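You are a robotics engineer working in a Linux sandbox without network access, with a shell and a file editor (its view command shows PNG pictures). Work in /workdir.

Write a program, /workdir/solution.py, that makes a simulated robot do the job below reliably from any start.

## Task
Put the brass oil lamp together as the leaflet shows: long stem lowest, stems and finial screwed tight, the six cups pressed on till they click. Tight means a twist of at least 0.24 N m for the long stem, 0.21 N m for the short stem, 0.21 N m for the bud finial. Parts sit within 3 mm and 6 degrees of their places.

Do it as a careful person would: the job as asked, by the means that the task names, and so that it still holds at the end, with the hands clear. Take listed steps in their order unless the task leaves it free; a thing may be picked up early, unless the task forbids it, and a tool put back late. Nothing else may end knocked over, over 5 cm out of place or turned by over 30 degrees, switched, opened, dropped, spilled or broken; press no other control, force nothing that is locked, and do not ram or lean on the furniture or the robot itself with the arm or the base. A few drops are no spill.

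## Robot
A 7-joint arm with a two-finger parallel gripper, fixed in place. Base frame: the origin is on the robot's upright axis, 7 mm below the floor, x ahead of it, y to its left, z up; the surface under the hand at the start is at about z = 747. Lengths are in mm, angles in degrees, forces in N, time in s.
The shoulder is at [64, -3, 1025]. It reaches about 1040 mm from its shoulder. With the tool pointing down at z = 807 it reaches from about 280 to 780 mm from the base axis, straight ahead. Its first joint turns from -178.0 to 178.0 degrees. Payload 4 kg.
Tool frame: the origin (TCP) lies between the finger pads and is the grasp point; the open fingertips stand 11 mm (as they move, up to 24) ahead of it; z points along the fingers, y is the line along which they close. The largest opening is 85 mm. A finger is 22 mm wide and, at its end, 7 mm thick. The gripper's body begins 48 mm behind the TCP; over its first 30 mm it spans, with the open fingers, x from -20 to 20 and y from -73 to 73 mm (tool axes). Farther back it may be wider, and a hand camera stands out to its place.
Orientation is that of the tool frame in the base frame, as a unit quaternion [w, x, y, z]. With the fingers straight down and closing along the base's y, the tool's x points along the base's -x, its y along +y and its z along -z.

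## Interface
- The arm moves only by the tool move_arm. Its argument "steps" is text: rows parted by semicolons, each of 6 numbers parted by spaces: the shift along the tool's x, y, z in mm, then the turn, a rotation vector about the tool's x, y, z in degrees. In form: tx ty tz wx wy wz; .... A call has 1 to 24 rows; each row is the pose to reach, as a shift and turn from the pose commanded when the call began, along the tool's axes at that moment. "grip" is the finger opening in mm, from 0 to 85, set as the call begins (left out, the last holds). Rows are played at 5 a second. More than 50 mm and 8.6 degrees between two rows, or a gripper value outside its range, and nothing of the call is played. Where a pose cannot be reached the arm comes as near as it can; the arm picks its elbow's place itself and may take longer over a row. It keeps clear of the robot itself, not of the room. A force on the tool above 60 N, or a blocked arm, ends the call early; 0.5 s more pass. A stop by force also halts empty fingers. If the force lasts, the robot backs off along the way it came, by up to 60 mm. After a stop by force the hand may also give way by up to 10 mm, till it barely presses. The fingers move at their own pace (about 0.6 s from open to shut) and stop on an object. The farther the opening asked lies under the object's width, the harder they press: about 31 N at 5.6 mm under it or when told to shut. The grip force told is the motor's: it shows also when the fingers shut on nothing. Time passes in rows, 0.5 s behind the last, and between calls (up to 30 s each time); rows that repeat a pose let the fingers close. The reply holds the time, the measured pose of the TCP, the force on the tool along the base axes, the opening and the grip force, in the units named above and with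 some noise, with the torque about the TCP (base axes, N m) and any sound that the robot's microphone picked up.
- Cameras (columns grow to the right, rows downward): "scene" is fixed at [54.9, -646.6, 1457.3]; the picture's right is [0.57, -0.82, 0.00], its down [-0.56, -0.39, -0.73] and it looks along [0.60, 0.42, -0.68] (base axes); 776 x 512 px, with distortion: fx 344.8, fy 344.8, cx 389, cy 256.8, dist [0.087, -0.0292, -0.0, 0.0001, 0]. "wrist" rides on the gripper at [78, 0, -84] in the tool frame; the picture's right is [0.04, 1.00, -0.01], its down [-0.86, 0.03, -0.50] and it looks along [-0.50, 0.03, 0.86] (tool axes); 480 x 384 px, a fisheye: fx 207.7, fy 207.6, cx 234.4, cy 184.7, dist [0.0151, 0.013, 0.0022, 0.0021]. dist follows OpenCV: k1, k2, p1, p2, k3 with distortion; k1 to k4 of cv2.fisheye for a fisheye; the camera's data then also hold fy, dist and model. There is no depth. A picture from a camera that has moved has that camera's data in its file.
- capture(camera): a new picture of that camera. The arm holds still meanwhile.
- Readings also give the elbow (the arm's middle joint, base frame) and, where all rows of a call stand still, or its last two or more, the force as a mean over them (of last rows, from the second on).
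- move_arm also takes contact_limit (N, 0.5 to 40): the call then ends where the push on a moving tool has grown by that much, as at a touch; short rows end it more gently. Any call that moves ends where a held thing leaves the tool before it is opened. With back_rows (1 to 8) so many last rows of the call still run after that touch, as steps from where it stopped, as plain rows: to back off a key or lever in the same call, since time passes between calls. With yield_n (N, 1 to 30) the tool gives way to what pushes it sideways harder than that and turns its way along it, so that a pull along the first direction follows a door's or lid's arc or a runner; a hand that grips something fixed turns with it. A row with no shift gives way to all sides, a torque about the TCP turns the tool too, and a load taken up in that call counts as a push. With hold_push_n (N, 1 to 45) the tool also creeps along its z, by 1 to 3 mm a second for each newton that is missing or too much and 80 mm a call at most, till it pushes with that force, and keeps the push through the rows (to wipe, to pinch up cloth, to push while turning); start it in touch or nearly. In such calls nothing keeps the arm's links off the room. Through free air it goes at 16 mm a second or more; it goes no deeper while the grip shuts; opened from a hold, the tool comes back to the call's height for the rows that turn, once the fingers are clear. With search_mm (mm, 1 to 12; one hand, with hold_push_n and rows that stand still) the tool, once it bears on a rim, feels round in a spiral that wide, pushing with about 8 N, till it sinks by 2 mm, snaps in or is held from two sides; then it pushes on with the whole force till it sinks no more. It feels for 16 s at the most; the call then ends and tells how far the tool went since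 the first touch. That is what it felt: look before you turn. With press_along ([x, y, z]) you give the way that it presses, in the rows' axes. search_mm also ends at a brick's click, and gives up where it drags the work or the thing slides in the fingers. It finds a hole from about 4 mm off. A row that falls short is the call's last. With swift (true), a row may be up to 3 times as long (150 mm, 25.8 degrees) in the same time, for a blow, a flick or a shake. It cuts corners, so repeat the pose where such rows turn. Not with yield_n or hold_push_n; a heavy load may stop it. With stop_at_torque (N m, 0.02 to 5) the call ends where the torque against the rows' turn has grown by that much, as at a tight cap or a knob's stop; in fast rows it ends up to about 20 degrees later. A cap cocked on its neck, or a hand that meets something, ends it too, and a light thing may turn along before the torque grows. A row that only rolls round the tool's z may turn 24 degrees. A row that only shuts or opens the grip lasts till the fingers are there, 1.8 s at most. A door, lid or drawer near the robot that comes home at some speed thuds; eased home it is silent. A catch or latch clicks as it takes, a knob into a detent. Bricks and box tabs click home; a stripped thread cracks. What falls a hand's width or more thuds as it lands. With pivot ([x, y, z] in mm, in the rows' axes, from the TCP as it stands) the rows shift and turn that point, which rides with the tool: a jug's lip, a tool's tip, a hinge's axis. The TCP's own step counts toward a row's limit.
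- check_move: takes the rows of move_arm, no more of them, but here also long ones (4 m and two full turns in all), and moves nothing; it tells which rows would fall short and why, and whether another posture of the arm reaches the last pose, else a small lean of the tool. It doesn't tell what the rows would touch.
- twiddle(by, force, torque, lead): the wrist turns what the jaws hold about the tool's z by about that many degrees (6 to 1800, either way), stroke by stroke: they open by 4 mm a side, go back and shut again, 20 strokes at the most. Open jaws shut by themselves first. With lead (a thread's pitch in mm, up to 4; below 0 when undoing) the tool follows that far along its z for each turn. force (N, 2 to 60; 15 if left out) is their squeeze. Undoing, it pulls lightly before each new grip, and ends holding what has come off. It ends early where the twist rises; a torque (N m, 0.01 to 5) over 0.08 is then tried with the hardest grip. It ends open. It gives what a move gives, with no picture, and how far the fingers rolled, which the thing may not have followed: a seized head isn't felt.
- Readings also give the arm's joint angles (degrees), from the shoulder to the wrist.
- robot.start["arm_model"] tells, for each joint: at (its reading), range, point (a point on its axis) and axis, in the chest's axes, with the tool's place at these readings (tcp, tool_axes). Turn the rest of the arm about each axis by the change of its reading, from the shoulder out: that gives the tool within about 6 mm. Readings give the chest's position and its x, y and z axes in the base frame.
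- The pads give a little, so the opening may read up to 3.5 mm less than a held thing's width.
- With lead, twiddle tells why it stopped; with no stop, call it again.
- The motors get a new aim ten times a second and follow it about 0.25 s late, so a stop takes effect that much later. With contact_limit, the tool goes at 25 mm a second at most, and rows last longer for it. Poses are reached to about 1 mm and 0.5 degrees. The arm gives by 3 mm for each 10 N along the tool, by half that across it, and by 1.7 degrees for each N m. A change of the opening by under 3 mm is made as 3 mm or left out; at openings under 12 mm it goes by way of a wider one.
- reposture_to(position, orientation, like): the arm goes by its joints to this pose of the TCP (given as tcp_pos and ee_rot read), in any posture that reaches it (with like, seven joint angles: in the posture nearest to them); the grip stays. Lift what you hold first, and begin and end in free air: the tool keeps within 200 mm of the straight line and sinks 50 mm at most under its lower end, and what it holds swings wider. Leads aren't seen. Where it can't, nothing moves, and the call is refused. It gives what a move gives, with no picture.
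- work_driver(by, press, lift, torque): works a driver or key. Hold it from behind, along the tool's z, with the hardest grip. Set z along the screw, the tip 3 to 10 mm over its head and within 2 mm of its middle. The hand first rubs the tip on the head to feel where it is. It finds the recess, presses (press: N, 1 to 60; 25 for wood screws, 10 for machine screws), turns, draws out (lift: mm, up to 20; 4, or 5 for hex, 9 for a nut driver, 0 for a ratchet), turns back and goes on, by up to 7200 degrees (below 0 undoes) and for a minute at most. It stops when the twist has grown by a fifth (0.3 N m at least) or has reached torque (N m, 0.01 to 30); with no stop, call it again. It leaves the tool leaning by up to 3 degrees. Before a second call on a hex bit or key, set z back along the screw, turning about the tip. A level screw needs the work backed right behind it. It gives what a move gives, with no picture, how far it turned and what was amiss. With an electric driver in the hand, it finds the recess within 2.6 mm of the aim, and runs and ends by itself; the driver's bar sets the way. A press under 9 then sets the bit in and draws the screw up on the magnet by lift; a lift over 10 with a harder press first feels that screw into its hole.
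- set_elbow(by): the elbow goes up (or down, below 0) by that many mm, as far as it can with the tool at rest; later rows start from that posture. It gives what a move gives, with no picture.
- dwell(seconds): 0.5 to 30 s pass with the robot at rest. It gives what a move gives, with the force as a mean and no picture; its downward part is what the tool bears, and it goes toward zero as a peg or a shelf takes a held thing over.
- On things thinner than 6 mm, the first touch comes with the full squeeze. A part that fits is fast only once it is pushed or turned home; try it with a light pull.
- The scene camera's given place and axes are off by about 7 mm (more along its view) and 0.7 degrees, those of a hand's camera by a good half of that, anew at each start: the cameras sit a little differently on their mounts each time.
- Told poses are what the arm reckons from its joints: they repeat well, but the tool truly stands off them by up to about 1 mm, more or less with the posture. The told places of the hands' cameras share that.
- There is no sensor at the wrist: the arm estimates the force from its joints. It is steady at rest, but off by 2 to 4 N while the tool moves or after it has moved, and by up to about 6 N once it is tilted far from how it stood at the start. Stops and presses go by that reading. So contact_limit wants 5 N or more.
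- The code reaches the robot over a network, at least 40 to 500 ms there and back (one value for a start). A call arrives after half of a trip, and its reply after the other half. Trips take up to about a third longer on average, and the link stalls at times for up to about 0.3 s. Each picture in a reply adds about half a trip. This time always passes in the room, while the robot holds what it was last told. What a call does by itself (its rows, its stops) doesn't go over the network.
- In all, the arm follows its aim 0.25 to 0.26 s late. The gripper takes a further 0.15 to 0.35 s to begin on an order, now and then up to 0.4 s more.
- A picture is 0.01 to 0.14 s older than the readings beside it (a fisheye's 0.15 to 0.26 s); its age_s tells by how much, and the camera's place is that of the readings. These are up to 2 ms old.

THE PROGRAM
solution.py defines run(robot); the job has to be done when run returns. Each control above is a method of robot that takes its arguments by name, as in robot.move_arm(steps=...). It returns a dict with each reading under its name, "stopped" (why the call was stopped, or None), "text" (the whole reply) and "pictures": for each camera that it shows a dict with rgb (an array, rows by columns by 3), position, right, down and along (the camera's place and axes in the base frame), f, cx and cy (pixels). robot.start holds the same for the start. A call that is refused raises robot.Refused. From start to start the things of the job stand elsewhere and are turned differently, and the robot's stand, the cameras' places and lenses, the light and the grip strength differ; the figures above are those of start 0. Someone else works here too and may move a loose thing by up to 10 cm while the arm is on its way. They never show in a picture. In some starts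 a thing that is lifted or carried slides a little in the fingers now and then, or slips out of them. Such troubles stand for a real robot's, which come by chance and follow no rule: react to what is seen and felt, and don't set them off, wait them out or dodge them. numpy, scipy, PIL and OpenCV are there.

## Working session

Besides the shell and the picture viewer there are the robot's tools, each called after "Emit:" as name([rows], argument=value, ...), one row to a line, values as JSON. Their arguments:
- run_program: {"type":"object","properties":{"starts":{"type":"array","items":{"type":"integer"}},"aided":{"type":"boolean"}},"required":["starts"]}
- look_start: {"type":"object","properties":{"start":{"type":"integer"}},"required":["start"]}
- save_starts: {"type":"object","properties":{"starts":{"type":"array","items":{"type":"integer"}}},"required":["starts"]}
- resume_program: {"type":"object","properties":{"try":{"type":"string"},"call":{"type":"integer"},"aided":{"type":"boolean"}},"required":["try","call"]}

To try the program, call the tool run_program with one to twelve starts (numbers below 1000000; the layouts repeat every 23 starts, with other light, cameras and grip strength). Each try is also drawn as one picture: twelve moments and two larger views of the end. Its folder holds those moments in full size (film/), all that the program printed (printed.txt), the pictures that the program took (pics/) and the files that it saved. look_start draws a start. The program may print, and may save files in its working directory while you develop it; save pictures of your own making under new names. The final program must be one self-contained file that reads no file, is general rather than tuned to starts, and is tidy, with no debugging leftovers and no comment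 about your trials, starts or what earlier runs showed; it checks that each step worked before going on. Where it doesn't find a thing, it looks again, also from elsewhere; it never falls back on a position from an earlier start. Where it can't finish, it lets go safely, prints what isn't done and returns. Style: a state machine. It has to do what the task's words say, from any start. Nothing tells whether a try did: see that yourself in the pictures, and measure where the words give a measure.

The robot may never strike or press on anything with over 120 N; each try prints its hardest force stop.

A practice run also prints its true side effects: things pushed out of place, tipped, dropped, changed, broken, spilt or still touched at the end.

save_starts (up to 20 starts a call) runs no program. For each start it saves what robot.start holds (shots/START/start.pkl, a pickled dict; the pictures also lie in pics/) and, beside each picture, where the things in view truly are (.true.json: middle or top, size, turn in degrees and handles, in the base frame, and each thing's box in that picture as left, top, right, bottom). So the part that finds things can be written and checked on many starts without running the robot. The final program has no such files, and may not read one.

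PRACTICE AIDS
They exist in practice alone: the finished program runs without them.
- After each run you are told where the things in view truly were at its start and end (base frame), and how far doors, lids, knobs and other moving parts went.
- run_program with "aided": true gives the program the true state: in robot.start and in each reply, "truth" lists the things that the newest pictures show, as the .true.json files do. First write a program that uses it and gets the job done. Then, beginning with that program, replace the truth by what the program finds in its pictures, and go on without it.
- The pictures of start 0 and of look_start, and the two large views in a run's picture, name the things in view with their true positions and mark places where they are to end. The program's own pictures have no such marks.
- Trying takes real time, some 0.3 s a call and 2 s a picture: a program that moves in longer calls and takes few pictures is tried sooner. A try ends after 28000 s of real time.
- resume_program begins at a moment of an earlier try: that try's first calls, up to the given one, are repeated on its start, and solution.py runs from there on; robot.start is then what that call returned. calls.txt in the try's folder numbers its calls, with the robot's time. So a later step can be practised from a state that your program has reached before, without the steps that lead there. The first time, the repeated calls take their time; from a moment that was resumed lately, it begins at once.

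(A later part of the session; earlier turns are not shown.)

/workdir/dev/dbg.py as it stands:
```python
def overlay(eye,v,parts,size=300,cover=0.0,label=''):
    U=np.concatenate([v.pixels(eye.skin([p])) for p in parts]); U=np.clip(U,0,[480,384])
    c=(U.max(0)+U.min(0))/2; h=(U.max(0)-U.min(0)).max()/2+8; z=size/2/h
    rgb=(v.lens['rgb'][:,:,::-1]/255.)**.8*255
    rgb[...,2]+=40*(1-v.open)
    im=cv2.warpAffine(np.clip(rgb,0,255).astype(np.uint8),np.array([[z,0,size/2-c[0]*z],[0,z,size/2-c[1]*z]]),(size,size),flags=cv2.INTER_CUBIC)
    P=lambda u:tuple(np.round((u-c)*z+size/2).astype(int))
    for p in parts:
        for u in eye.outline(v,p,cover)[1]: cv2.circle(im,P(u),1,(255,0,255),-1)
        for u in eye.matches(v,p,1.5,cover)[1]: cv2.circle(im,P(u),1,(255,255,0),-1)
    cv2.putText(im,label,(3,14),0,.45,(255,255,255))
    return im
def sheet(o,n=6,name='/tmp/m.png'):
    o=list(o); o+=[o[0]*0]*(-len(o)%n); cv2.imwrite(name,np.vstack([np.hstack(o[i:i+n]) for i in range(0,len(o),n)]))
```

Emit:
run_program(starts=[46,47,48,50,51,55], aided=true)

```text
start 46: the program ran to its end; ended at 1305 s after 525 calls; force stops 0; side effects: none; picture: runs/028_start46/film.png
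truly, at the start (base frame, mm): lamp foot middle [622.0, 259.0, 779.0], turned -126.0 degrees; drip pan middle [565.0, 439.0, 755.0], turned -85.0 degrees; branch ring middle [777.0, 492.0, 755.0], turned -68.0 degrees; crown dish middle [770.0, 114.0, 755.0], turned -122.0 degrees; long stem middle [576.0, 679.0, 789.0], turned -133.0 degrees; short stem middle [734.0, 43.0, 782.0], turned -79.0 degrees; bud finial middle [554.0, 532.0, 773.0], turned -108.0 degrees; oil cup middle [584.0, 95.0, 760.0], turned -111.0 degrees; oil cup middle [430.0, 89.0, 760.0], turned -69.0 degrees; oil cup middle [521.0, -53.0, 760.0], turned -101.0 degrees; oil cup middle [664.0, 123.0, 760.0], turned -88.0 degrees; oil cup middle [645.0, 43.0, 760.0], turned -77.0 degrees; oil cup middle [734.0, -87.0, 760.0], turned -103.0 degrees
truly, at the end (base frame, mm): lamp foot middle [528.0, 237.0, 779.0], turned -151.0 degrees; drip pan middle [529.0, 237.0, 793.0], turned -98.0 degrees; branch ring middle [529.0, 237.0, 868.0], turned -84.0 degrees; crown dish middle [529.0, 237.0, 928.0], turned -110.0 degrees; long stem middle [528.0, 237.0, 844.0], turned -99.0 degrees; short stem middle [528.0, 237.0, 911.0], turned 62.0 degrees; bud finial middle [528.0, 237.0, 963.0], turned 84.0 degrees; oil cup middle [579.0, 273.0, 878.0], turned -115.0 degrees; oil cup middle [586.0, 212.0, 878.0], turned -132.0 degrees; oil cup middle [472.0, 261.0, 878.0], turned 83.0 degrees; oil cup middle [522.0, 298.0, 878.0], turned -36.0 degrees; oil cup middle [536.0, 175.0, 878.0], turned 172.0 degrees; oil cup middle [479.0, 200.0, 878.0], turned -27.0 degrees
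PICK: the lamp foot is no longer in its place
The long stem took a twist of 0.54 N m.
The short stem took a twist of 0.48 N m.
The bud finial took a twist of 0.53 N m.
The lamp is put together.

start 47: the program ran to its end; ended at 1235 s after 528 calls; force stops 0; side effects: none; picture: runs/028_start47/film.png
truly, at the start (base frame, mm): lamp foot middle [614.0, 313.0, 775.0], turned -90.0 degrees; drip pan middle [529.0, 455.0, 750.0], turned -98.0 degrees; branch ring middle [747.0, 504.0, 750.0], turned -80.0 degrees; crown dish middle [697.0, 98.0, 750.0], turned -105.0 degrees; long stem middle [721.0, 36.0, 786.0], turned -127.0 degrees; short stem middle [662.0, 585.0, 778.0], turned -125.0 degrees; bud finial middle [463.0, 556.0, 769.0], turned -71.0 degrees; oil cup middle [477.0, 218.0, 755.0], turned -87.0 degrees; oil cup middle [510.0, 82.0, 755.0], turned -101.0 degrees; oil cup middle [499.0, -38.0, 755.0], turned -91.0 degrees; oil cup middle [600.0, 172.0, 755.0], turned -94.0 degrees; oil cup middle [599.0, 49.0, 755.0], turned -119.0 degrees; oil cup middle [759.0, -44.0, 755.0], turned -50.0 degrees
truly, at the end (base frame, mm): lamp foot middle [482.0, 300.0, 775.0], turned -149.0 degrees; drip pan middle [483.0, 300.0, 790.0], turned -166.0 degrees; branch ring middle [483.0, 300.0, 871.0], turned -93.0 degrees; crown dish middle [483.0, 299.0, 936.0], turned -90.0 degrees; long stem middle [482.0, 300.0, 845.0], turned 178.0 degrees; short stem middle [482.0, 300.0, 917.0], turned 171.0 degrees; bud finial middle [482.0, 300.0, 973.0], turned 59.0 degrees; oil cup middle [539.0, 263.0, 882.0], turned 136.0 degrees; oil cup middle [486.0, 366.0, 882.0], turned -54.0 degrees; oil cup middle [480.0, 233.0, 882.0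], turned 154.0 degrees; oil cup middle [542.0, 330.0, 882.0], turned -116.0 degrees; oil cup middle [427.0, 336.0, 882.0], turned 58.0 degrees; oil cup middle [424.0, 269.0, 882.0], turned 17.0 degrees
The long stem took a twist of 0.56 N m.
The short stem took a twist of 0.47 N m.
The bud finial has slid in the fingers; taking it anew.
The bud finial took a twist of 0.52 N m.
ALIGN: stopped in row 4: the held thing left the tool; the commanded pose is now the measured one
SET_DOWN: stopped in row 5: the held thing left the tool; the commanded pose is now the measured one
The lamp is put together.

start 48: the program ran to its end; ended at 1169 s after 501 calls; force stops 0; side effects: none; picture: runs/028_start48/film.png
truly, at the start (base frame, mm): lamp foot middle [589.0, 330.0, 778.0], turned -41.0 degrees; drip pan middle [490.0, 510.0, 755.0], turned -63.0 degrees; branch ring middle [697.0, 611.0, 755.0], turned -79.0 degrees; crown dish middle [656.0, 6.0, 755.0], turned -104.0 degrees; long stem middle [492.0, 609.0, 788.0], turned -94.0 degrees; short stem middle [582.0, 710.0, 781.0], turned -112.0 degrees; bud finial middle [731.0, 74.0, 772.0], turned -110.0 degrees; oil cup middle [534.0, 221.0, 759.0], turned -74.0 degrees; oil cup middle [500.0, 166.0, 759.0], turned -80.0 degrees; oil cup middle [614.0, 96.0, 759.0], turned -46.0 degrees; oil cup middle [667.0, 187.0, 759.0], turned -94.0 degrees; oil cup middle [746.0, 199.0, 759.0], turned -60.0 degrees; oil cup middle [572.0, 45.0, 759.0], turned -85.0 degrees
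truly, at the end (base frame, mm): lamp foot middle [446.0, 338.0, 778.0], turned -66.0 degrees; drip pan middle [447.0, 338.0, 792.0], turned -86.0 degrees; branch ring middle [446.0, 339.0, 866.0], turned -82.0 degrees; crown dish middle [447.0, 338.0, 926.0], turned -61.0 degrees; long stem middle [446.0, 338.0, 842.0], turned -67.0 degrees; short stem middle [446.0, 338.0, 909.0], turned -77.0 degrees; bud finial middle [446.0, 338.0, 960.0], turned -102.0 degrees; oil cup middle [641.0, 199.0, 759.0], turned 177.0 degrees; oil cup middle [500.0, 166.0, 759.0], turned -80.0 degrees; oil cup middle [614.0, 96.0, 759.0], turned -46.0 degrees; oil cup middle [670.0, 186.0, 759.0], turned -91.0 degrees; oil cup middle [661.0, 260.0, 759.0], turned -53.0 degrees; oil cup middle [572.0, 45.0, 759.0], turned -85.0 degrees
The long stem took a twist of 0.64 N m.
SET_DOWN: stopped in row 5: the held thing left the tool; the commanded pose is now the measured one
The short stem took a twist of 0.48 N m.
The bud finial took a twist of 0.51 N m.
ALIGN: stopped in row 6: the held thing left the tool; the commanded pose is now the measured one
PICK: the fingers shut to 0.0 mm on the oil cup
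PICK: the fingers shut to 0.0 mm on the oil cup
PICK: the fingers shut to 16.5 mm on the oil cup
PICK: the fingers shut to 16.5 mm on the oil cup
PICK: the fingers shut to 16.5 mm on the oil cup
PICK: the fingers shut to 17.1 mm on the oil cup
RECOVER: stopped in row 1: the held thing left the tool; the commanded pose is now the measured one
PICK: the fingers shut to 15.7 mm on the oil cup
PICK: stopped in row 1: the held thing left the tool; the commanded pose is now the measured one
PICK: the fingers shut to 19.3 mm on the oil cup
Not done: 6 of the cups are not on

start 50: the program ran to its end; ended at 1305 s after 541 calls; force stops 1, the hardest at 60 N; side effects: none; picture: runs/028_start50/film.png
truly, at the start (base frame, mm): lamp foot middle [608.0, 270.0, 774.0], turned -88.0 degrees; drip pan middle [526.0, 484.0, 748.0], turned -78.0 degrees; branch ring middle [701.0, 483.0, 748.0], turned -67.0 degrees; crown dish middle [463.0, 121.0, 748.0], turned -47.0 degrees; long stem middle [605.0, 667.0, 785.0], turned -87.0 degrees; short stem middle [676.0, -13.0, 777.0], turned -79.0 degrees; bud finial middle [394.0, 558.0, 767.0], turned -89.0 degrees; oil cup middle [419.0, 268.0, 752.0], turned -106.0 degrees; oil cup middle [750.0, 207.0, 752.0], turned -95.0 degrees; oil cup middle [494.0, -52.0, 752.0], turned -131.0 degrees; oil cup middle [606.0, 142.0, 752.0], turned -89.0 degrees; oil cup middle [657.0, 68.0, 752.0], turned -93.0 degrees; oil cup middle [607.0, -18.0, 752.0], turned -94.0 degrees
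truly, at the end (base frame, mm): lamp foot middle [488.0, 297.0, 774.0], turned -95.0 degrees; drip pan middle [488.0, 297.0, 789.0], turned -104.0 degrees; branch ring middle [487.0, 296.0, 872.0], turned -74.0 degrees; crown dish middle [487.0, 297.0, 938.0], turned 50.0 degrees; long stem middle [488.0, 297.0, 845.0], turned 18.0 degrees; short stem middle [488.0, 297.0, 919.0], turned 140.0 degrees; bud finial middle [488.0, 297.0, 976.0], turned 162.0 degrees; oil cup middle [535.0, 346.0, 883.0], turned -63.0 degrees; oil cup middle [468.0, 362.0, 883.0], turned -41.0 degrees; oil cup middle [421.0, 313.0, 883.0], turned 77.0 degrees; oil cup middle [554.0, 280.0, 883.0], turned -83.0 degrees; oil cup middle [506.0, 231.0, 883.0], turned -143.0 degrees; oil cup middle [440.0, 247.0, 883.0], turned -119.0 degrees
FIND_FOOT: the views of the lamp foot do not agree
The long stem took a twist of 0.73 N m.
The short stem took a twist of 0.62 N m.
The bud finial took a twist of 0.47 N m.
ALIGN: stopped in row 7: the held thing left the tool; the commanded pose is now the measured one
SET_DOWN: stopped in row 19: the arm was blocked (hand on something outside); the commanded pose is now the measured one
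SET_DOWN: stopped in row 3: the force on the tool passed its limit at 60 N (the readings are from after the stop); the commanded pose is now the measured one
SET_DOWN: stopped in row 3: the arm was blocked; the commanded pose is now the measured one
The lamp is put together.

start 51: the program ran to its end; ended at 1125 s after 442 calls; force stops 0; side effects: none; picture: runs/028_start51/film.png
truly, at the start (base frame, mm): lamp foot middle [607.0, 348.0, 771.0], turned -82.0 degrees; drip pan middle [672.0, 573.0, 744.0], turned -86.0 degrees; branch ring middle [493.0, 500.0, 744.0], turned 132.0 degrees; crown dish middle [752.0, 199.0, 744.0], turned -56.0 degrees; long stem middle [590.0, 729.0, 783.0], turned -42.0 degrees; short stem middle [469.0, 637.0, 774.0], turned -83.0 degrees; bud finial middle [721.0, 59.0, 765.0], turned -68.0 degrees; oil cup middle [476.0, 182.0, 749.0], turned -71.0 degrees; oil cup middle [484.0, 112.0, 749.0], turned -85.0 degrees; oil cup middle [418.0, 25.0, 749.0], turned -127.0 degrees; oil cup middle [617.0, 201.0, 749.0], turned -98.0 degrees; oil cup middle [613.0, 91.0, 749.0], turned -100.0 degrees; oil cup middle [529.0, -26.0, 749.0], turned -66.0 degrees
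truly, at the end (base frame, mm): lamp foot middle [486.0, 311.0, 771.0], turned -85.0 degrees; drip pan middle [486.0, 311.0, 787.0], turned -94.0 degrees; branch ring middle [487.0, 311.0, 873.0], turned 117.0 degrees; crown dish middle [487.0, 311.0, 941.0], turned 4.0 degrees; long stem middle [486.0, 311.0, 845.0], turned 128.0 degrees; short stem middle [486.0, 311.0, 922.0], turned 169.0 degrees; bud finial middle [486.0, 311.0, 981.0], turned -48.0 degrees; oil cup middle [454.0, 374.0, 884.0], turned -47.0 degrees; oil cup middle [557.0, 308.0, 884.0], turned -70.0 degrees; oil cup middle [416.0, 314.0, 884.0], turned 10.0 degrees; oil cup middle [525.0, 370.0, 884.0], turned -95.0 degrees; oil cup middle [519.0, 248.0, 884.0], turned -139.0 degrees; oil cup middle [449.0, 251.0, 884.0], turned -151.0 degrees
The long stem took a twist of 0.54 N m.
PICK: stopped in row 3: the held thing left the tool; the commanded pose is now the measured one
The short stem took a twist of 0.56 N m.
The bud finial took a twist of 0.54 N m.
The lamp is put together.

start 55: the program ran to its end; ended at 1256 s after 600 calls; force stops 0; side effects: none; picture: runs/028_start55/film.png
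truly, at the start (base frame, mm): lamp foot middle [672.0, 200.0, 765.0], turned -74.0 degrees; drip pan middle [792.0, 392.0, 740.0], turned -77.0 degrees; branch ring middle [502.0, 344.0, 740.0], turned 37.0 degrees; crown dish middle [783.0, 9.0, 740.0], turned -102.0 degrees; long stem middle [699.0, -110.0, 776.0], turned -108.0 degrees; short stem middle [586.0, 492.0, 768.0], turned -91.0 degrees; bud finial middle [768.0, 527.0, 759.0], turned -67.0 degrees; oil cup middle [558.0, 66.0, 745.0], turned -100.0 degrees; oil cup middle [421.0, 48.0, 745.0], turned -66.0 degrees; oil cup middle [521.0, -9.0, 745.0], turned -111.0 degrees; oil cup middle [692.0, 58.0, 745.0], turned -74.0 degrees; oil cup middle [614.0, -9.0, 745.0], turned -74.0 degrees; oil cup middle [670.0, -6.0, 745.0], turned -80.0 degrees
truly, at the end (base frame, mm): lamp foot middle [570.0, 174.0, 765.0], turned -78.0 degrees; drip pan middle [571.0, 174.0, 780.0], turned -87.0 degrees; branch ring middle [571.0, 174.0, 859.0], turned 10.0 degrees; crown dish middle [570.0, 174.0, 922.0], turned -103.0 degrees; long stem middle [570.0, 174.0, 833.0], turned -13.0 degrees; short stem middle [570.0, 174.0, 904.0], turned -56.0 degrees; bud finial middle [570.0, 174.0, 959.0], turned -154.0 degrees; oil cup middle [506.0, 163.0, 869.0], turned 51.0 degrees; oil cup middle [529.0, 225.0, 869.0], turned 87.0 degrees; oil cup middle [612.0, 124.0, 869.0], turned 168.0 degrees; oil cup middle [635.0, 185.0, 869.0], turned -120.0 degrees; oil cup middle [593.0, 235.0, 869.0], turned -36.0 degrees; oil cup middle [548.0, 113.0, 869.0], turned 141.0 degrees
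SLIDE: stopped in row 12: the held thing left the tool; the commanded pose is now the measured one
The long stem took a twist of 0.76 N m.
PICK: stopped in row 3: the held thing left the tool; the commanded pose is now the measured one
The short stem took a twist of 0.37 N m.
The bud finial took a twist of 0.46 N m.
The lamp is put together.
```

```bash
cd /workdir; for r in 46 47 48 50 51 55; do echo == $r; grep "loosen" runs/028_start$r/log.txt | cut -c1-150; done
```

```text
== 46
1264.2 loosen [-151.0, 51, 90, 21] -0.15
1273.0 loosen 0 [-0.58, -0.6, -0.5, -0.49, -0.41, -0.44] [-151.0, 52, 106, 21]
1280.9 loosen 10 [-0.39, -0.34, -0.26, -0.38, -0.17, -0.17] [-151.0, 52, 125, 21]
1289.9 loosen 20 [-0.2, -0.26, -0.23, -0.32, -0.43, -0.46] [-151.0, 52, 143, 21]
1298.8 loosen 35 [-0.13, -0.28, -0.14, -0.42, -0.26, -0.28] [-151.0, 52, 161, 21]
== 47
1194.0 loosen [-149.0, -33, -8, 177] 0.12
1201.5 loosen 0 [-0.2, -0.11, -0.04, 0.04, -0.02, 0.06] [-149.0, -33, -7, -166]
1209.5 loosen 10 [0.03, 0.02, 0.06, 0.0, 0.0, 0.08] [-149.0, -33, -7, -148]
1217.5 loosen 20 [0.09, 0.09, 0.03, 0.07, 0.06, 0.03] [-149.0, -33, -7, -130]
1229.6 loosen 35 [0.03, 0.1, 0.17, 0.17, 0.16, 0.1] [-149.0, -33, -7, -112]
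== 48
1138.8 loosen [-66.0, -2, -11, -95] 0.02
1145.3 loosen 0 [-0.58, -0.36, -0.24, -0.13, -0.4, -0.13] [-66.0, -1, -10, -79]
1150.9 loosen 10 [-0.15, -0.03, 0.04, -0.12, -0.17, 0.15] [-66.0, -1, -10, -61]
1157.5 loosen 20 [-0.01, 0.11, 0.08, -0.1, -0.1, -0.07] [-66.0, -1, -10, -43]
1164.1 loosen 35 [-0.17, 0.0, -0.07, -0.07, -0.03, 0.09] [-66.0, -1, -10, -25]
== 50
1266.6 loosen [-95.0, 111, 54, 22] 0.02
1274.8 loosen 0 [-0.57, -0.48, -0.51, -0.45, -0.29, -0.34] [-95.0, 112, 69, 22]
1282.1 loosen 10 [-0.21, -0.11, 0.02, 0.08, 0.05, -0.08] [-95.0, 113, 86, 23]
1289.6 loosen 20 [0.02, 0.01, 0.05, 0.05, 0.04, -0.04] [-95.0, 113, 104, 22]
1299.3 loosen 35 [-0.1, -0.06, -0.09, -0.09, -0.14, -0.09] [-95.0, 113, 121, 23]
== 51
1090.5 loosen [-85.0, -147, -31, 142] -0.01
1097.7 loosen 0 [-0.16, -0.25, -0.14, -0.03, -0.01, 0.13] [-85.0, -147, -13, 143]
1104.2 loosen 10 [0.12, 0.16, 0.08, 0.15, 0.06, 0.07] [-85.0, -147, 5, 143]
1111.8 loosen 20 [0.13, -0.01, -0.09, 0.01, 0.04, -0.02] [-85.0, -147, 23, 143]
1119.4 loosen 35 [-0.06, -0.01, -0.07, 0.07, 0.03, -0.06] [-85.0, -147, 41, 143]
== 55
1225.9 loosen [-78.0, 64, -44, -160] 0.21
1232.2 loosen 0 [0.18, -0.03, -0.15, -0.27, -0.15, 0.07] [-78.0, 65, -44, -153]
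1238.3 loosen 10 [-0.14, -0.01, 0.01, -0.02, 0.06, 0.1] [-78.0, 65, -43, -136]
1245.2 loosen 20 [0.25, 0.15, -0.03, 0.08, 0.15, 0.09] [-78.0, 65, -43, -117]
1252.1 loosen 35 [0.23, 0.13, 0.23, 0.11, 0.07, 0.02] [-78.0, 65, -43, -98]
```

```bash
cd /workdir && grep -n -B7 -A9 "SET_DOWN TROUBLE" runs/028_start48/log.txt | cut -c1-220; grep -n -B5 -A32 "ALIGN TROUBLE" runs/028_start48/log.txt | sed 's/shared.*missing/missing/' | cut -c1-200; cat dev/ld.py
```

```text
76- 326.5    hold #35 True err(tool) [-0.9  0.1 -1.9] tilt 0 
77- 330.2    lower True [658.5 259.3 781.4] above 14.0 [-0.8  0.2  1.3]
78- 332.8 SET_DOWN [651.5  23.4 814.5  -0.4 -12.   -1.2] open 48.7 j3,7 [0.0, -1.6]
79- 332.8 == short stem False PICK
80- 345.2    follow #36 short stem True moved [-0.3 -1.3  0. ] sup 1.00 err(tool) [ 0.3  0.9 -1.2] tilt 0
81- 349.9    lower False [577.4 703.2 793.2] above -0.4 [-1.8  0.4  1.3]
82- 352.5 PICK [873.   53.6 818.2   0.2 -35.   -0. ] open 25.2 j3,7 [-4.4, -2.0]
83: 354.1 SET_DOWN TROUBLE stopped in row 5: the held thing left the tool; the commanded pose is now the measured one [503.3 602.2 824.5] open 0.0
84- 357.4 RECOVER [747.7  53.7 864.4   0.1 -35.3  -0. ] open 14.8 j3,7 [-3.2, -4.7]
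85- 367.7    follow #40 lamp True moved [-0.5 -1.4  0. ] sup 0.82 err(tool) [-0.3 -0.2 -1.3] tilt 0 yaw err [-1.4]
86- 367.7 SURVEY [687.1  50.6 931.   -0.1   0.1  83.1] open 85.0 j3,7 [-13.3, 80.4]
87- 367.7    shared [3.826, 5.01, -7.146, 0.07, 0.286, -0.057, 747.456, 0.937, -0.001] missing [] lying [] site [447.6 340.  747.5]
88- 367.7 == short stem False PICK
89- 381.3    follow #41 short stem True moved [-1.  -0.8  0. ] sup 0.97 err(tool) [-0.4  0.1 -1.3] tilt 0
90- 385.2    lower False [543.1 650.9 794.9] above -0.3 [-0.8  0.7  0.5]
91- 387.8 PICK [810.2  53.4 819.3  -0.1 -19.9   0.1] open 25.2 j3,7 [-3.5, -1.0]
92- 390.0    hold #43 True err(tool) [-0.5  0.2 -1.2] tilt 0 
167- 830.3 == oil cup True PICK
168- 842.2    follow #55 oil cup True moved [-0.  -0.2  0. ] sup 0.62 err(tool) [-0.3  0.7 -1.1] tilt 0
169- 844.9    lower False [534.  220.4 781.9] above 0.2 [-0.5  1.9  2. ]
170- 847.5 PICK [522.6  24.9 806.6  -0.1   0.1   0.1] open 37.5 j3,7 [8.8, 6.7]
171- 849.2     ['heard: thud'] [520.8 238.1 909.2]
172: 849.2 ALIGN TROUBLE stopped in row 6: the held thing left the tool; the commanded pose is now the measured one [520.8 238.1 909.2] open 0.0
173- 852.5 RECOVER [518.2  27.3 949.4   0.2  -0.1  40.4] open 14.8 j3,7 [-3.0, 39.3]
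174- 862.8    follow #59 lamp True moved [ 0.4 -0.3  0. ] sup 0.83 err(tool) [-0.3  1.2 -1.3] tilt 0 yaw err [0.0]
175- 862.8 SURVEY [ 513.4   22.9 1034.3    0.1    0.1   84.4] open 85.0 j3,7 [-12.9, 79.6]
176- 862.8    missing [] lying [('oil cup', 180.0, array([570.7, 179.6, 772.7]))] site [446.8 338.4 747.5]
177- 862.8 == oil cup False PICK
178- 873.6    follow #60 oil cup True moved [-0.8  0.6  0. ] sup 1.00 err(tool) [ 0.8 -0.1 -0.8] tilt 180
179- 876.4    lower False [546.1 177.5 774.1] above 0.1 [-2.3  0.6  1.1]
180- 878.0 PICK TROUBLE the fingers shut to 0.0 mm on the oil cup [546.5 178.  774.2] open 0.0
181- 881.3 RECOVER [517.8  20.1 814.1 -12.1 -43.2 -15.7] open 14.8 j3,7 [24.8, -21.4]
182- 893.1    follow #63 lamp True moved [ 0.6 -0.3  0. ] sup 0.82 err(tool) [-0.5  1.8 -1.3] tilt 0 yaw err [-0.1]
183- 893.1 SURVEY [ 535.8   15.1 1034.2   -0.1   -0.1   84.3] open 85.0 j3,7 [-1.5, 83.7]
184- 893.1    missing [] lying [('oil cup', 180.0, array([570. , 180.1, 772.7]))] site [447.2 338.1 747.5]
185- 893.1 == oil cup False PICK
186- 903.1    follow #64 oil cup True moved [10.3  0.5  0. ] sup 1.00 err(tool) [ 0.9  0.4 -0.7] tilt 180
187- 904.4    follow #65 oil cup True moved [0.1 0.3 0. ] sup 1.00 err(tool) [ 1.   0.1 -0.6] tilt 180
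188- 909.5    lower False [558.3 173.5 774. ] above 0.0 [-1.5  1.   0.9]
189- 911.4 PICK TROUBLE the fingers shut to 0.0 mm on the oil cup [558.2 173.4 774. ] open 0.0
190- 914.7 RECOVER [526.9  19.2 814.2   0.3 -45.1   0.1] open 14.8 j3,7 [-20.1, 20.6]
191- 927.5    follow #68 lamp True moved [-0.4  0.2  0. ] sup 0.82 err(tool) [-0.2  1.4 -1.3] tilt 0 yaw err [-0.2]
192- 927.5 SURVEY [ 534.3   15.3 1034.2   -0.1   -0.1   84.4] open 85.0 j3,7 [-2.0, 83.6]
193- 927.5    missing [] lying [('oil cup', 180.0, array([580.3, 181. , 772.7]))] site [447.8 337.8 747.5]
194- 927.5 == oil cup False PICK
195- 937.3    follow #69 oil cup True moved [9.6 3.4 0. ] sup 1.00 err(tool) [ 0.5  0.6 -1. ] tilt 180
196- 938.2    follow #70 oil cup True moved [ 0.8 -0.4  0. ] sup 1.00 err(tool) [ 1.   1.2 -0.6] tilt 180
197- 941.9    lower False [568.5 175.4 773.7] above -0.3 [-1.9  0.4  1. ]
198- 943.4 PICK TROUBLE the fingers shut to 16.5 mm on the oil cup [567.1 175.9 776.2] open 16.5
199- 946.8 RECOVER [536.8  19.2 816.1   0.1 -45.    0.2] open 31.1 j3,7 [-20.2, 21.8]
200- 957.9    follow #73 lamp True moved [ 0.1 -0.5  0. ] sup 0.78 err(tool) [-0.7  1.3 -1.3] tilt 0 yaw err [0.1]
201- 957.9 SURVEY [ 545.1   15.  1034.2   -0.1   -0.1   84.3] open 85.0 j3,7 [-6.4, 81.9]
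202- 957.9    missing [] lying [('oil cup', 180.0, array([590.7, 183.9, 772.7]))] site [447.4 338.  747.5]
203- 957.9 == oil cup False PICK
204- 967.8    follow #74 oil cup True moved [3.  1.1 0. ] sup 1.00 err(tool) [ 0.6 -0.1 -1. ] tilt 180
import pickle,sys
exec(open('/workdir/dev/lib.py').read()); exec(open('/workdir/dev/dbg.py').read())
np.set_printoptions(precision=1, suppress=True, linewidth=200)
K={k.name:k for k in STACK+[FOOT,CUP]}
def load(run): return pickle.load(open(f'/workdir/runs/{run}/shots.pkl','rb'))
def scene(s):
    eye=Eye(745.); eye.shared[:]=s['shared']; b=Bench(eye)
    v=View(dict(s['lens'],rgb=cv2.imdecode(s['png'],1)),eye.seat,Pose(*s['tool']),s['opening'])
    b.loose=[Part(K[n],Pose(*p)) for n,p in s['loose']]
    if s['lamp']: b.lamp=Part(FOOT if len(s['lamp'][1])==1 else Kind('lamp',[Piece(a,Pose(*p)) for a,p in s['lamp'][1]],FOOT.grip,spokes=s['lamp'][2]),Pose(*s['lamp'][0]))
    return eye,b,v
```

```bash
cd /workdir && grep -n -B3 -A34 "ALIGN TROUBLE" runs/028_start50/log.txt | sed 's/shared.*missing/missing/' | cut -c1-230; head -8 runs/028_start50/log.txt | cut -c1-230;  grep -n -B5 -A12 "SLIDE TROUBLE" runs/028_start55/log.txt | sed 's/shared.*missing/missing/' | cut -c1-200
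```

```text
202-1061.5    lower False [607.4 -19.5 774.2] above 0.1 [-0.8  0.   2.5]
203-1065.3 PICK [548.   -2.  799.    0.2   0.1   0.1] open 42.0 j3,7 [5.2, 4.2]
204-1067.5     ['heard: thud'] [583.4  81.6 910.9]
205:1067.5 ALIGN TROUBLE stopped in row 7: the held thing left the tool; the commanded pose is now the measured one [583.4  81.6 910.9] open 0.0
206-1071.4 RECOVER [529.7   8.8 951.1   0.1  -0.1  35.9] open 14.7 j3,7 [-7.3, 32.8]
207-1082.4    follow #80 lamp True moved [ 0.5 -0.6  0. ] sup 0.89 err(tool) [-2.1  0.7 -0.5] tilt 0 yaw err [-0.3]
208-1082.4 SURVEY [ 525.     4.6 1052.     0.2   -0.    84.6] open 84.7 j3,7 [-17.5, 78.3]
209-1082.4    missing [] lying [('oil cup', 180.0, array([670.3,  55.5, 767.2]))] site [488.1 295.5 739.2]
210-1082.4 == oil cup False PICK
211-1089.5    follow #81 oil cup True moved [-0.5  1.1  0. ] sup 1.00 err(tool) [ 1.4  0.4 -0.3] tilt 180
212-1094.3    lower False [647.7  54.8 765.2] above -0.1 [-0.4  1.   1.8]
213-1097.8 PICK [589.    5.3 790.1  -0.3 -45.   -0.1] open 37.6 j3,7 [-6.6, 9.2]
214-1102.6 SET_DOWN TROUBLE stopped in row 19: the arm was blocked (hand on something outside); the commanded pose is now the measured one [659.9  23.1 810.1] open 37.2
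215-1107.1 RECOVER [600.1   2.2 844.9  90.6 -22.6 -29.7] open 37.2 j3,7 [-82.6, 1.6]
216-1108.5 SET_DOWN TROUBLE stopped in row 3: the force on the tool passed its limit at 60 N (the readings are from after the stop); the commanded pose is now the measured one [663.7  15.  819.7] open 37.2
217-1112.9 RECOVER [603.8   1.4 854.7  92.5 -21.5 -30.4] open 37.2 j3,7 [-82.4, 0.6]
218-1114.5 SET_DOWN TROUBLE stopped in row 3: the arm was blocked; the commanded pose is now the measured one [665.9  11.2 827.8] open 37.2
219-1120.5 RECOVER [605.4   1.1 866.7  94.1 -20.9 -31. ] open 51.9 j3,7 [-81.9, -0.1]
220-1133.7    follow #85 lamp True moved [-0.5  3.   0. ] sup 0.78 err(tool) [ 0.9  0.  -0.5] tilt 0 yaw err [-3.1]
221-1133.7 SURVEY [599.6  -2.8 888.3   0.1   0.1  83.8] open 85.0 j3,7 [-63.1, 54.5]
222-1133.7    missing [] lying [('oil cup', 70.0, array([653.1, -76.8, 750.9]))] site [488.7 294.9 739.2]
223-1133.7 == oil cup False PICK
224-1138.7    follow #86 oil cup True moved [ 0.7 -0.8  0. ] sup 0.87 err(tool) [-0.1  0.  -1. ] tilt 62
225-1143.8    lower False [ 653.9 -107.5  766.2] above -0.8 [ 0.2 -0.9  2.8]
226-1147.8 PICK [604.3 -10.2 791.4  38.9   8.6 102.3] open 42.0 j3,7 [-76.5, 96.5]
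227-1153.1    hold #88 True err(tool) [ 0.2  0.7 -1.1] tilt 7 
228-1157.3    lower True [652.5 -84.3 773.6] above 15.1 [-0.4  0.9  2.6]
229-1160.2 SET_DOWN [598.8  -8.  809.2  21.7  21.3 -44. ] open 52.4 j3,7 [-44.9, -46.2]
230-1160.2 == oil cup True PICK
231-1164.3    follow #89 oil cup True moved [ 0.1 -0.4  0. ] sup 0.92 err(tool) [ 0.8  0.5 -1.2] tilt 0
232-1168.6    lower False [494.9 -52.2 773.9] above -0.2 [-0.9  0.2  2.1]
233-1172.5 PICK [437.6  -6.9 799.2  -0.3  -0.2   0. ] open 42.0 j3,7 [-48.2, -42.0]
234-1176.1    follow #91 lamp True moved [-0.1 -2.3  0. ] sup 0.94 err(tool) [-1.4  0.1 -0.5] tilt 0 yaw err [-0.5]
235-1176.1    hold #91 True err(tool) [ 0.2  0.7 -1.2] tilt 0 
236-1183.6 ALIGN [478.9  41.  923.5   0.1   0.1 158. ] open 42.0 j3,7 [-91.0, 107.7]
237-1186.6    lower True [421.5 314.  905.6] above 10.1 [ 0.5 -1.   0.4]
238-1189.8 INSERT [478.6  41.  905.6   0.1   0.1 158. ] open 42.0 j3,7 [-89.4, 107.0]
239-1193.3     ['heard: snap'] [421.  313.7 904.2]
  49.3 FIND_FOOT TROUBLE the views of the lamp foot do not agree [623.2 228.7 869.2] open 85.0
  49.3 RECOVER [607.7  22.1 869.2   0.2   0.3 124.1] open 85.0 j3,7 [-30.4, 109.1]
  99.6 FIND_FOOT [694.4  22.9 862.   -0.2  -0.  123.5] open 85.0 j3,7 [-15.5, 119.3]
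  99.6    shared [1.808, 2.508, 3.117, -0.365, 0.111, -0.225, 739.214, 1.038, -0.076] missing [] lying [] site [490.  290.  739.2]
  99.6 == oil cup False PICK
 117.2    follow #28 oil cup True moved [-0.4 -0.5  0. ] sup 0.83 err(tool) [-0.3  1.7 -1.2] tilt 0
 121.6    lower False [419.5 266.4 773.9] above -0.2 [ 0.4 -0.2  0.8]
 125.5 PICK [447.8  36.5 799.2   0.    0.1   0.3] open 42.0 j3,7 [8.8, 8.5]
9-  76.6 SET_DOWN [514.9  -7.8 800.5  -0.2  -0.2  -2.3] open 51.1 j3,7 [5.7, 2.0]
10-  76.6 == lamp foot False PICK
11-  80.2    follow #17 lamp foot True moved [ 0.1 -1.3  0. ] sup 0.98 err(tool) [ 0.4  0.3 -0.3] tilt 0
12-  84.7    lower False [673.1 199.5 799.6] above -0.3 [0.4 1.7 0.7]
13-  86.1 PICK [645.   18.2 799.8   0.1  -0.1  -0.1] open 7.7 j3,7 [-0.2, 0.0]
14:  89.4 SLIDE TROUBLE stopped in row 12: the held thing left the tool; the commanded pose is now the measured one [550.4 169.3 799.9] open 0.0
15-  92.8 RECOVER [518.5  19.1 840.2   0.3  -0.1  -0.3] open 14.7 j3,7 [-1.2, -0.5]
16- 102.9    follow #21 lamp foot False moved [0. 0. 0.] sup 0.00 err(tool) [ 10.2 106.1  -0.4] tilt 0
17- 102.9    follow #21 lamp foot True moved [-0.   0.3  0. ] sup 1.00 err(tool) [ 1.1  1.1 -0.3] tilt 0
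18- 102.9 SURVEY [513.7  14.6 881.2  -0.2   0.   84.5] open 85.0 j3,7 [-22.8, 71.1]
19- 102.9    missing [] lying [] site [550.  170.  731.4]
20- 102.9 == drip pan False PICK
21- 107.2    follow #22 drip pan True moved [-0.7  1.6  0. ] sup 0.97 err(tool) [ 0.9 -2.1  0. ] tilt 0
22- 109.7    lower False [785.7 391.  761.2] above -0.7 [-1.2  1.1  2.4]
23- 112.5 PICK [824.3  28.3 786.7   0.  -25.2  -0.4] open 24.8 j3,7 [-2.4, -1.4]
24- 117.8    hold #24 True err(tool) [ 1.2 -1.4  0.3] tilt 0 
25- 121.7    lower True [455.9 504.6 761.5] above 13.8 [-1.2  1.   1.5]
26- 124.2 SET_DOWN [641.   51.9 791.3   0.1 -25.3   0.2] open 34.6 j3,7 [-3.5, -7.1]
```

```bash
cd /workdir && grep -n -B3 -A32 "ALIGN TROUBLE" runs/028_start47/log.txt | sed 's/shared.*missing/missing/' | cut -c1-200;  grep -n -B3 -A16 "PICK TROUBLE" runs/028_start51/log.txt | sed 's/shared.*missing/missing/' | cut -c1-200; grep -A80 "== short stem True" runs/028_start55/log.txt | grep "twiddle\|roll" | awk '{printf "%s | ", substr($0,9,36)} END {print ""}' | sed 's/  */ /g; s/roll (2,)//g'
```

```text
179- 917.7    follow #57 oil cup True moved [-2.  -0.2  0. ] sup 0.77 err(tool) [-0.2  0.  -0.2] tilt 0
180- 921.7    lower False [679.  189.6 775.7] above -0.5 [ 1.9  1.2 -1.1]
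181- 925.5 PICK [647.9  17.1 801.   -0.1   0.   -0.2] open 41.2 j3,7 [-4.1, -2.2]
182: 926.8 ALIGN TROUBLE stopped in row 4: the held thing left the tool; the commanded pose is now the measured one [651.6 200.7 858.5] open 22.0
183- 930.5 RECOVER [624.3  18.7 898.9   0.2   0.1  23.8] open 14.8 j3,7 [-10.5, 19.5]
184- 941.1    follow #61 lamp True moved [ 0.2 -0.1  0. ] sup 0.80 err(tool) [-0.7  1.2 -1.1] tilt 0 yaw err [0.9]
185- 941.1 SURVEY [ 618.3   15.1 1048.6    0.     0.2   83.7] open 85.0 j3,7 [-16.4, 79.2]
186- 941.1    missing [] lying [('oil cup', 70.0, array([684.1, 201.8, 752.9]))] site [483.1 299.5 741.5]
187- 941.1 == oil cup False PICK
188- 947.4    follow #62 oil cup True moved [0.2 0.2 0. ] sup 0.79 err(tool) [ 0.7  0.8 -0.6] tilt 62
189- 952.3    lower False [704.6 211.7 771.3] above -0.3 [ 1.3  1.4 -0.8]
190- 956.0 PICK [678.8  18.1 796.3   0.1  -0.    7.3] open 41.2 j3,7 [-2.3, 6.5]
191- 957.8 SET_DOWN TROUBLE stopped in row 5: the held thing left the tool; the commanded pose is now the measured one [692.1 206.4 798.7] open 29.6
192- 961.9 RECOVER [664.9  18.1 838.5  -0.1  -0.   44.7] open 14.8 j3,7 [-9.6, 40.7]
193- 972.9    follow #66 lamp True moved [-0.3  0.4  0. ] sup 0.79 err(tool) [-0.3  0.9 -1. ] tilt 0 yaw err [0.7]
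194- 972.9 SURVEY [ 636.6   14.7 1048.6   -0.1   -0.1   83.5] open 84.7 j3,7 [-10.9, 81.1]
195- 972.9    missing [] lying [('oil cup', 70.0, array([680.8, 216.9, 753. ]))] site [483.3 299.4 741.5]
196- 972.9 == oil cup False PICK
197- 980.3    follow #67 oil cup True moved [0.6 0.7 0. ] sup 0.89 err(tool) [-0.  -0.8 -0.7] tilt 65
198- 985.5    lower False [702.5 210.  771.6] above -0.1 [ 0.2  2.8 -1. ]
199- 989.3 PICK [676.8  18.1 797.2  -0.3   0.  -37.5] open 40.0 j3,7 [8.6, -34.1]
200- 994.1    hold #69 True err(tool) [-1.6 -0.6 -0.6] tilt 65 
201- 998.4    lower True [670.2 216.3 771.8] above 13.8 [ 0.7  0.6 -0.6]
202-1001.3 SET_DOWN [ 646.7   19.5  824.1    0.3    0.2 -176.6] open 51.6 j3,7 [36.0, -159.9]
203-1001.3 == oil cup False PICK
204-1009.6    follow #70 oil cup True moved [-0.8 -0.8  0. ] sup 0.81 err(tool) [ 0.7  0.1 -0.3] tilt 62
205-1014.5    lower False [664.2 213.6 769.4] above 0.2 [-0.3 -0.8 -0.4]
206-1018.2 PICK [640.4  19.5 794.1   0.7 -39.9   1.1] open 40.9 j3,7 [5.6, -17.2]
207-1022.3    hold #72 True err(tool) [ 0.6 -0.9 -0.6] tilt 7 
208-1026.3    lower True [679.6 225.4 776.5] above 15.0 [ 0.8  0.5 -1.3]
209-1029.1 SET_DOWN [659.   20.  810.7 -29.5   7.2  63.2] open 51.3 j3,7 [-3.5, 48.0]
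210-1029.1 == oil cup True PICK
211-1034.7    follow #73 oil cup True moved [ 1.6 -1.5  0. ] sup 0.81 err(tool) [ 0.4  1.3 -0.2] tilt 0
212-1037.8    lower False [681.4 218.5 775.7] above -0.5 [ 2.1  0.4 -0.3]
213-1041.4 PICK [658.6  19.4 800.8  -0.1   0.    0.2] open 40.3 j3,7 [-6.9, -3.0]
214-1045.4    follow #75 lamp True moved [ 0.4 -0.1  0. ] sup 0.95 err(tool) [-1.1  0.9 -1.1] tilt 0 yaw err [0.4]
83- 419.6 == short stem True PICK
84- 428.9    follow #42 short stem True moved [0.7 1.1 0. ] sup 0.93 err(tool) [ 1.2  1.  -1.1] tilt 0
85- 433.4    lower False [420.3 551.4 786.6] above -0.4 [-1.3  0.6  0.1]
86: 437.1 PICK TROUBLE stopped in row 3: the held thing left the tool; the commanded pose is now the measured one [420.9 551.5 812.1] open 18.4
87- 440.7 RECOVER [658.7  56.8 852.    0.2   0.1  -0.1] open 22.7 j3,7 [-5.6, -2.0]
88- 450.7    follow #46 lamp True moved [-0.4 -0.2  0. ] sup 0.90 err(tool) [-1.  -0.2 -0.8] tilt 0 yaw err [0.5]
89- 450.7 SURVEY [653.5  53.3 939.7   0.3  -0.1  83.5] open 85.0 j3,7 [-19.2, 77.2]
90- 450.7    missing [] lying [] site [487.  310.3 735.2]
91- 450.7 == short stem True PICK
92- 463.3    follow #47 short stem True moved [ 0.3 -0.3  0. ] sup 0.93 err(tool) [ 0.1  0.7 -1.1] tilt 0
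93- 469.4    lower False [421.9 551.4 786.7] above -0.3 [-1.2  0.4 -0.5]
94- 472.4 PICK [659.9  56.7 811.4  -0.2  -0.1   0.2] open 29.6 j3,7 [-3.9, -1.7]
95- 476.5    follow #49 lamp True moved [0.2 0.5 0. ] sup 0.94 err(tool) [ 0.6 -0.6 -0.8] tilt 0 yaw err [-0.4]
96- 476.5    hold #49 True err(tool) [ 0.2 -1.  -0.9] tilt 0 
97- 482.1 ALIGN [527.5  36.  956.4   0.2  -0.3   1.5] open 29.6 j3,7 [1.0, 2.2]
98- 484.9    lower True [486.9 310.4 939.5] above 13.1 [-1.1  0.4 -2.6]
99- 490.0    press [ 0.   0.  -0.1] aim [-1.1 -0.5 -7.3] F [-1.8  0.  10.5] False
100- 492.6    roll (80,) 0.19
101- 495.6 INSERT [527.8  36.  939.1  -0.3  -0.2 -78.1] open 29.6 j3,7 [20.1, -68.6]
102- 561.1    twiddle False 800.0 None [487.  310.6 935.7]
 roll (80,) 0.17 | twiddle False 566.0 None [569.6 17 |  0.28 |  0.11 |  0.24 |  -0.01 |  0.04 |  0.17 |  0.22 |  -0.01 |  0.18 |  0.13 |  0.27 |  0.29 | twiddle True 332.0 the twist at th |  0.57 |  0.45 |  0.55 |  0.55 |  0.61 |  0.49 |  0.52 |  0.34 |  0.2 |  0.35 |  0.3 |  0.15 | roll (80,) 0.15 | twiddle False 800.0 None [570. 17 | twiddle False 479.0 None [570.2 17 |  0.03 |  0.07 |  0.3 |  0.11 |  0.02 |  0.1 |  0.1 |  0.11 |  0.12 |  0.05 |  0.18 |  0.26 | twiddle False 360.0 None [569.7 17 |  0.06 | 
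```

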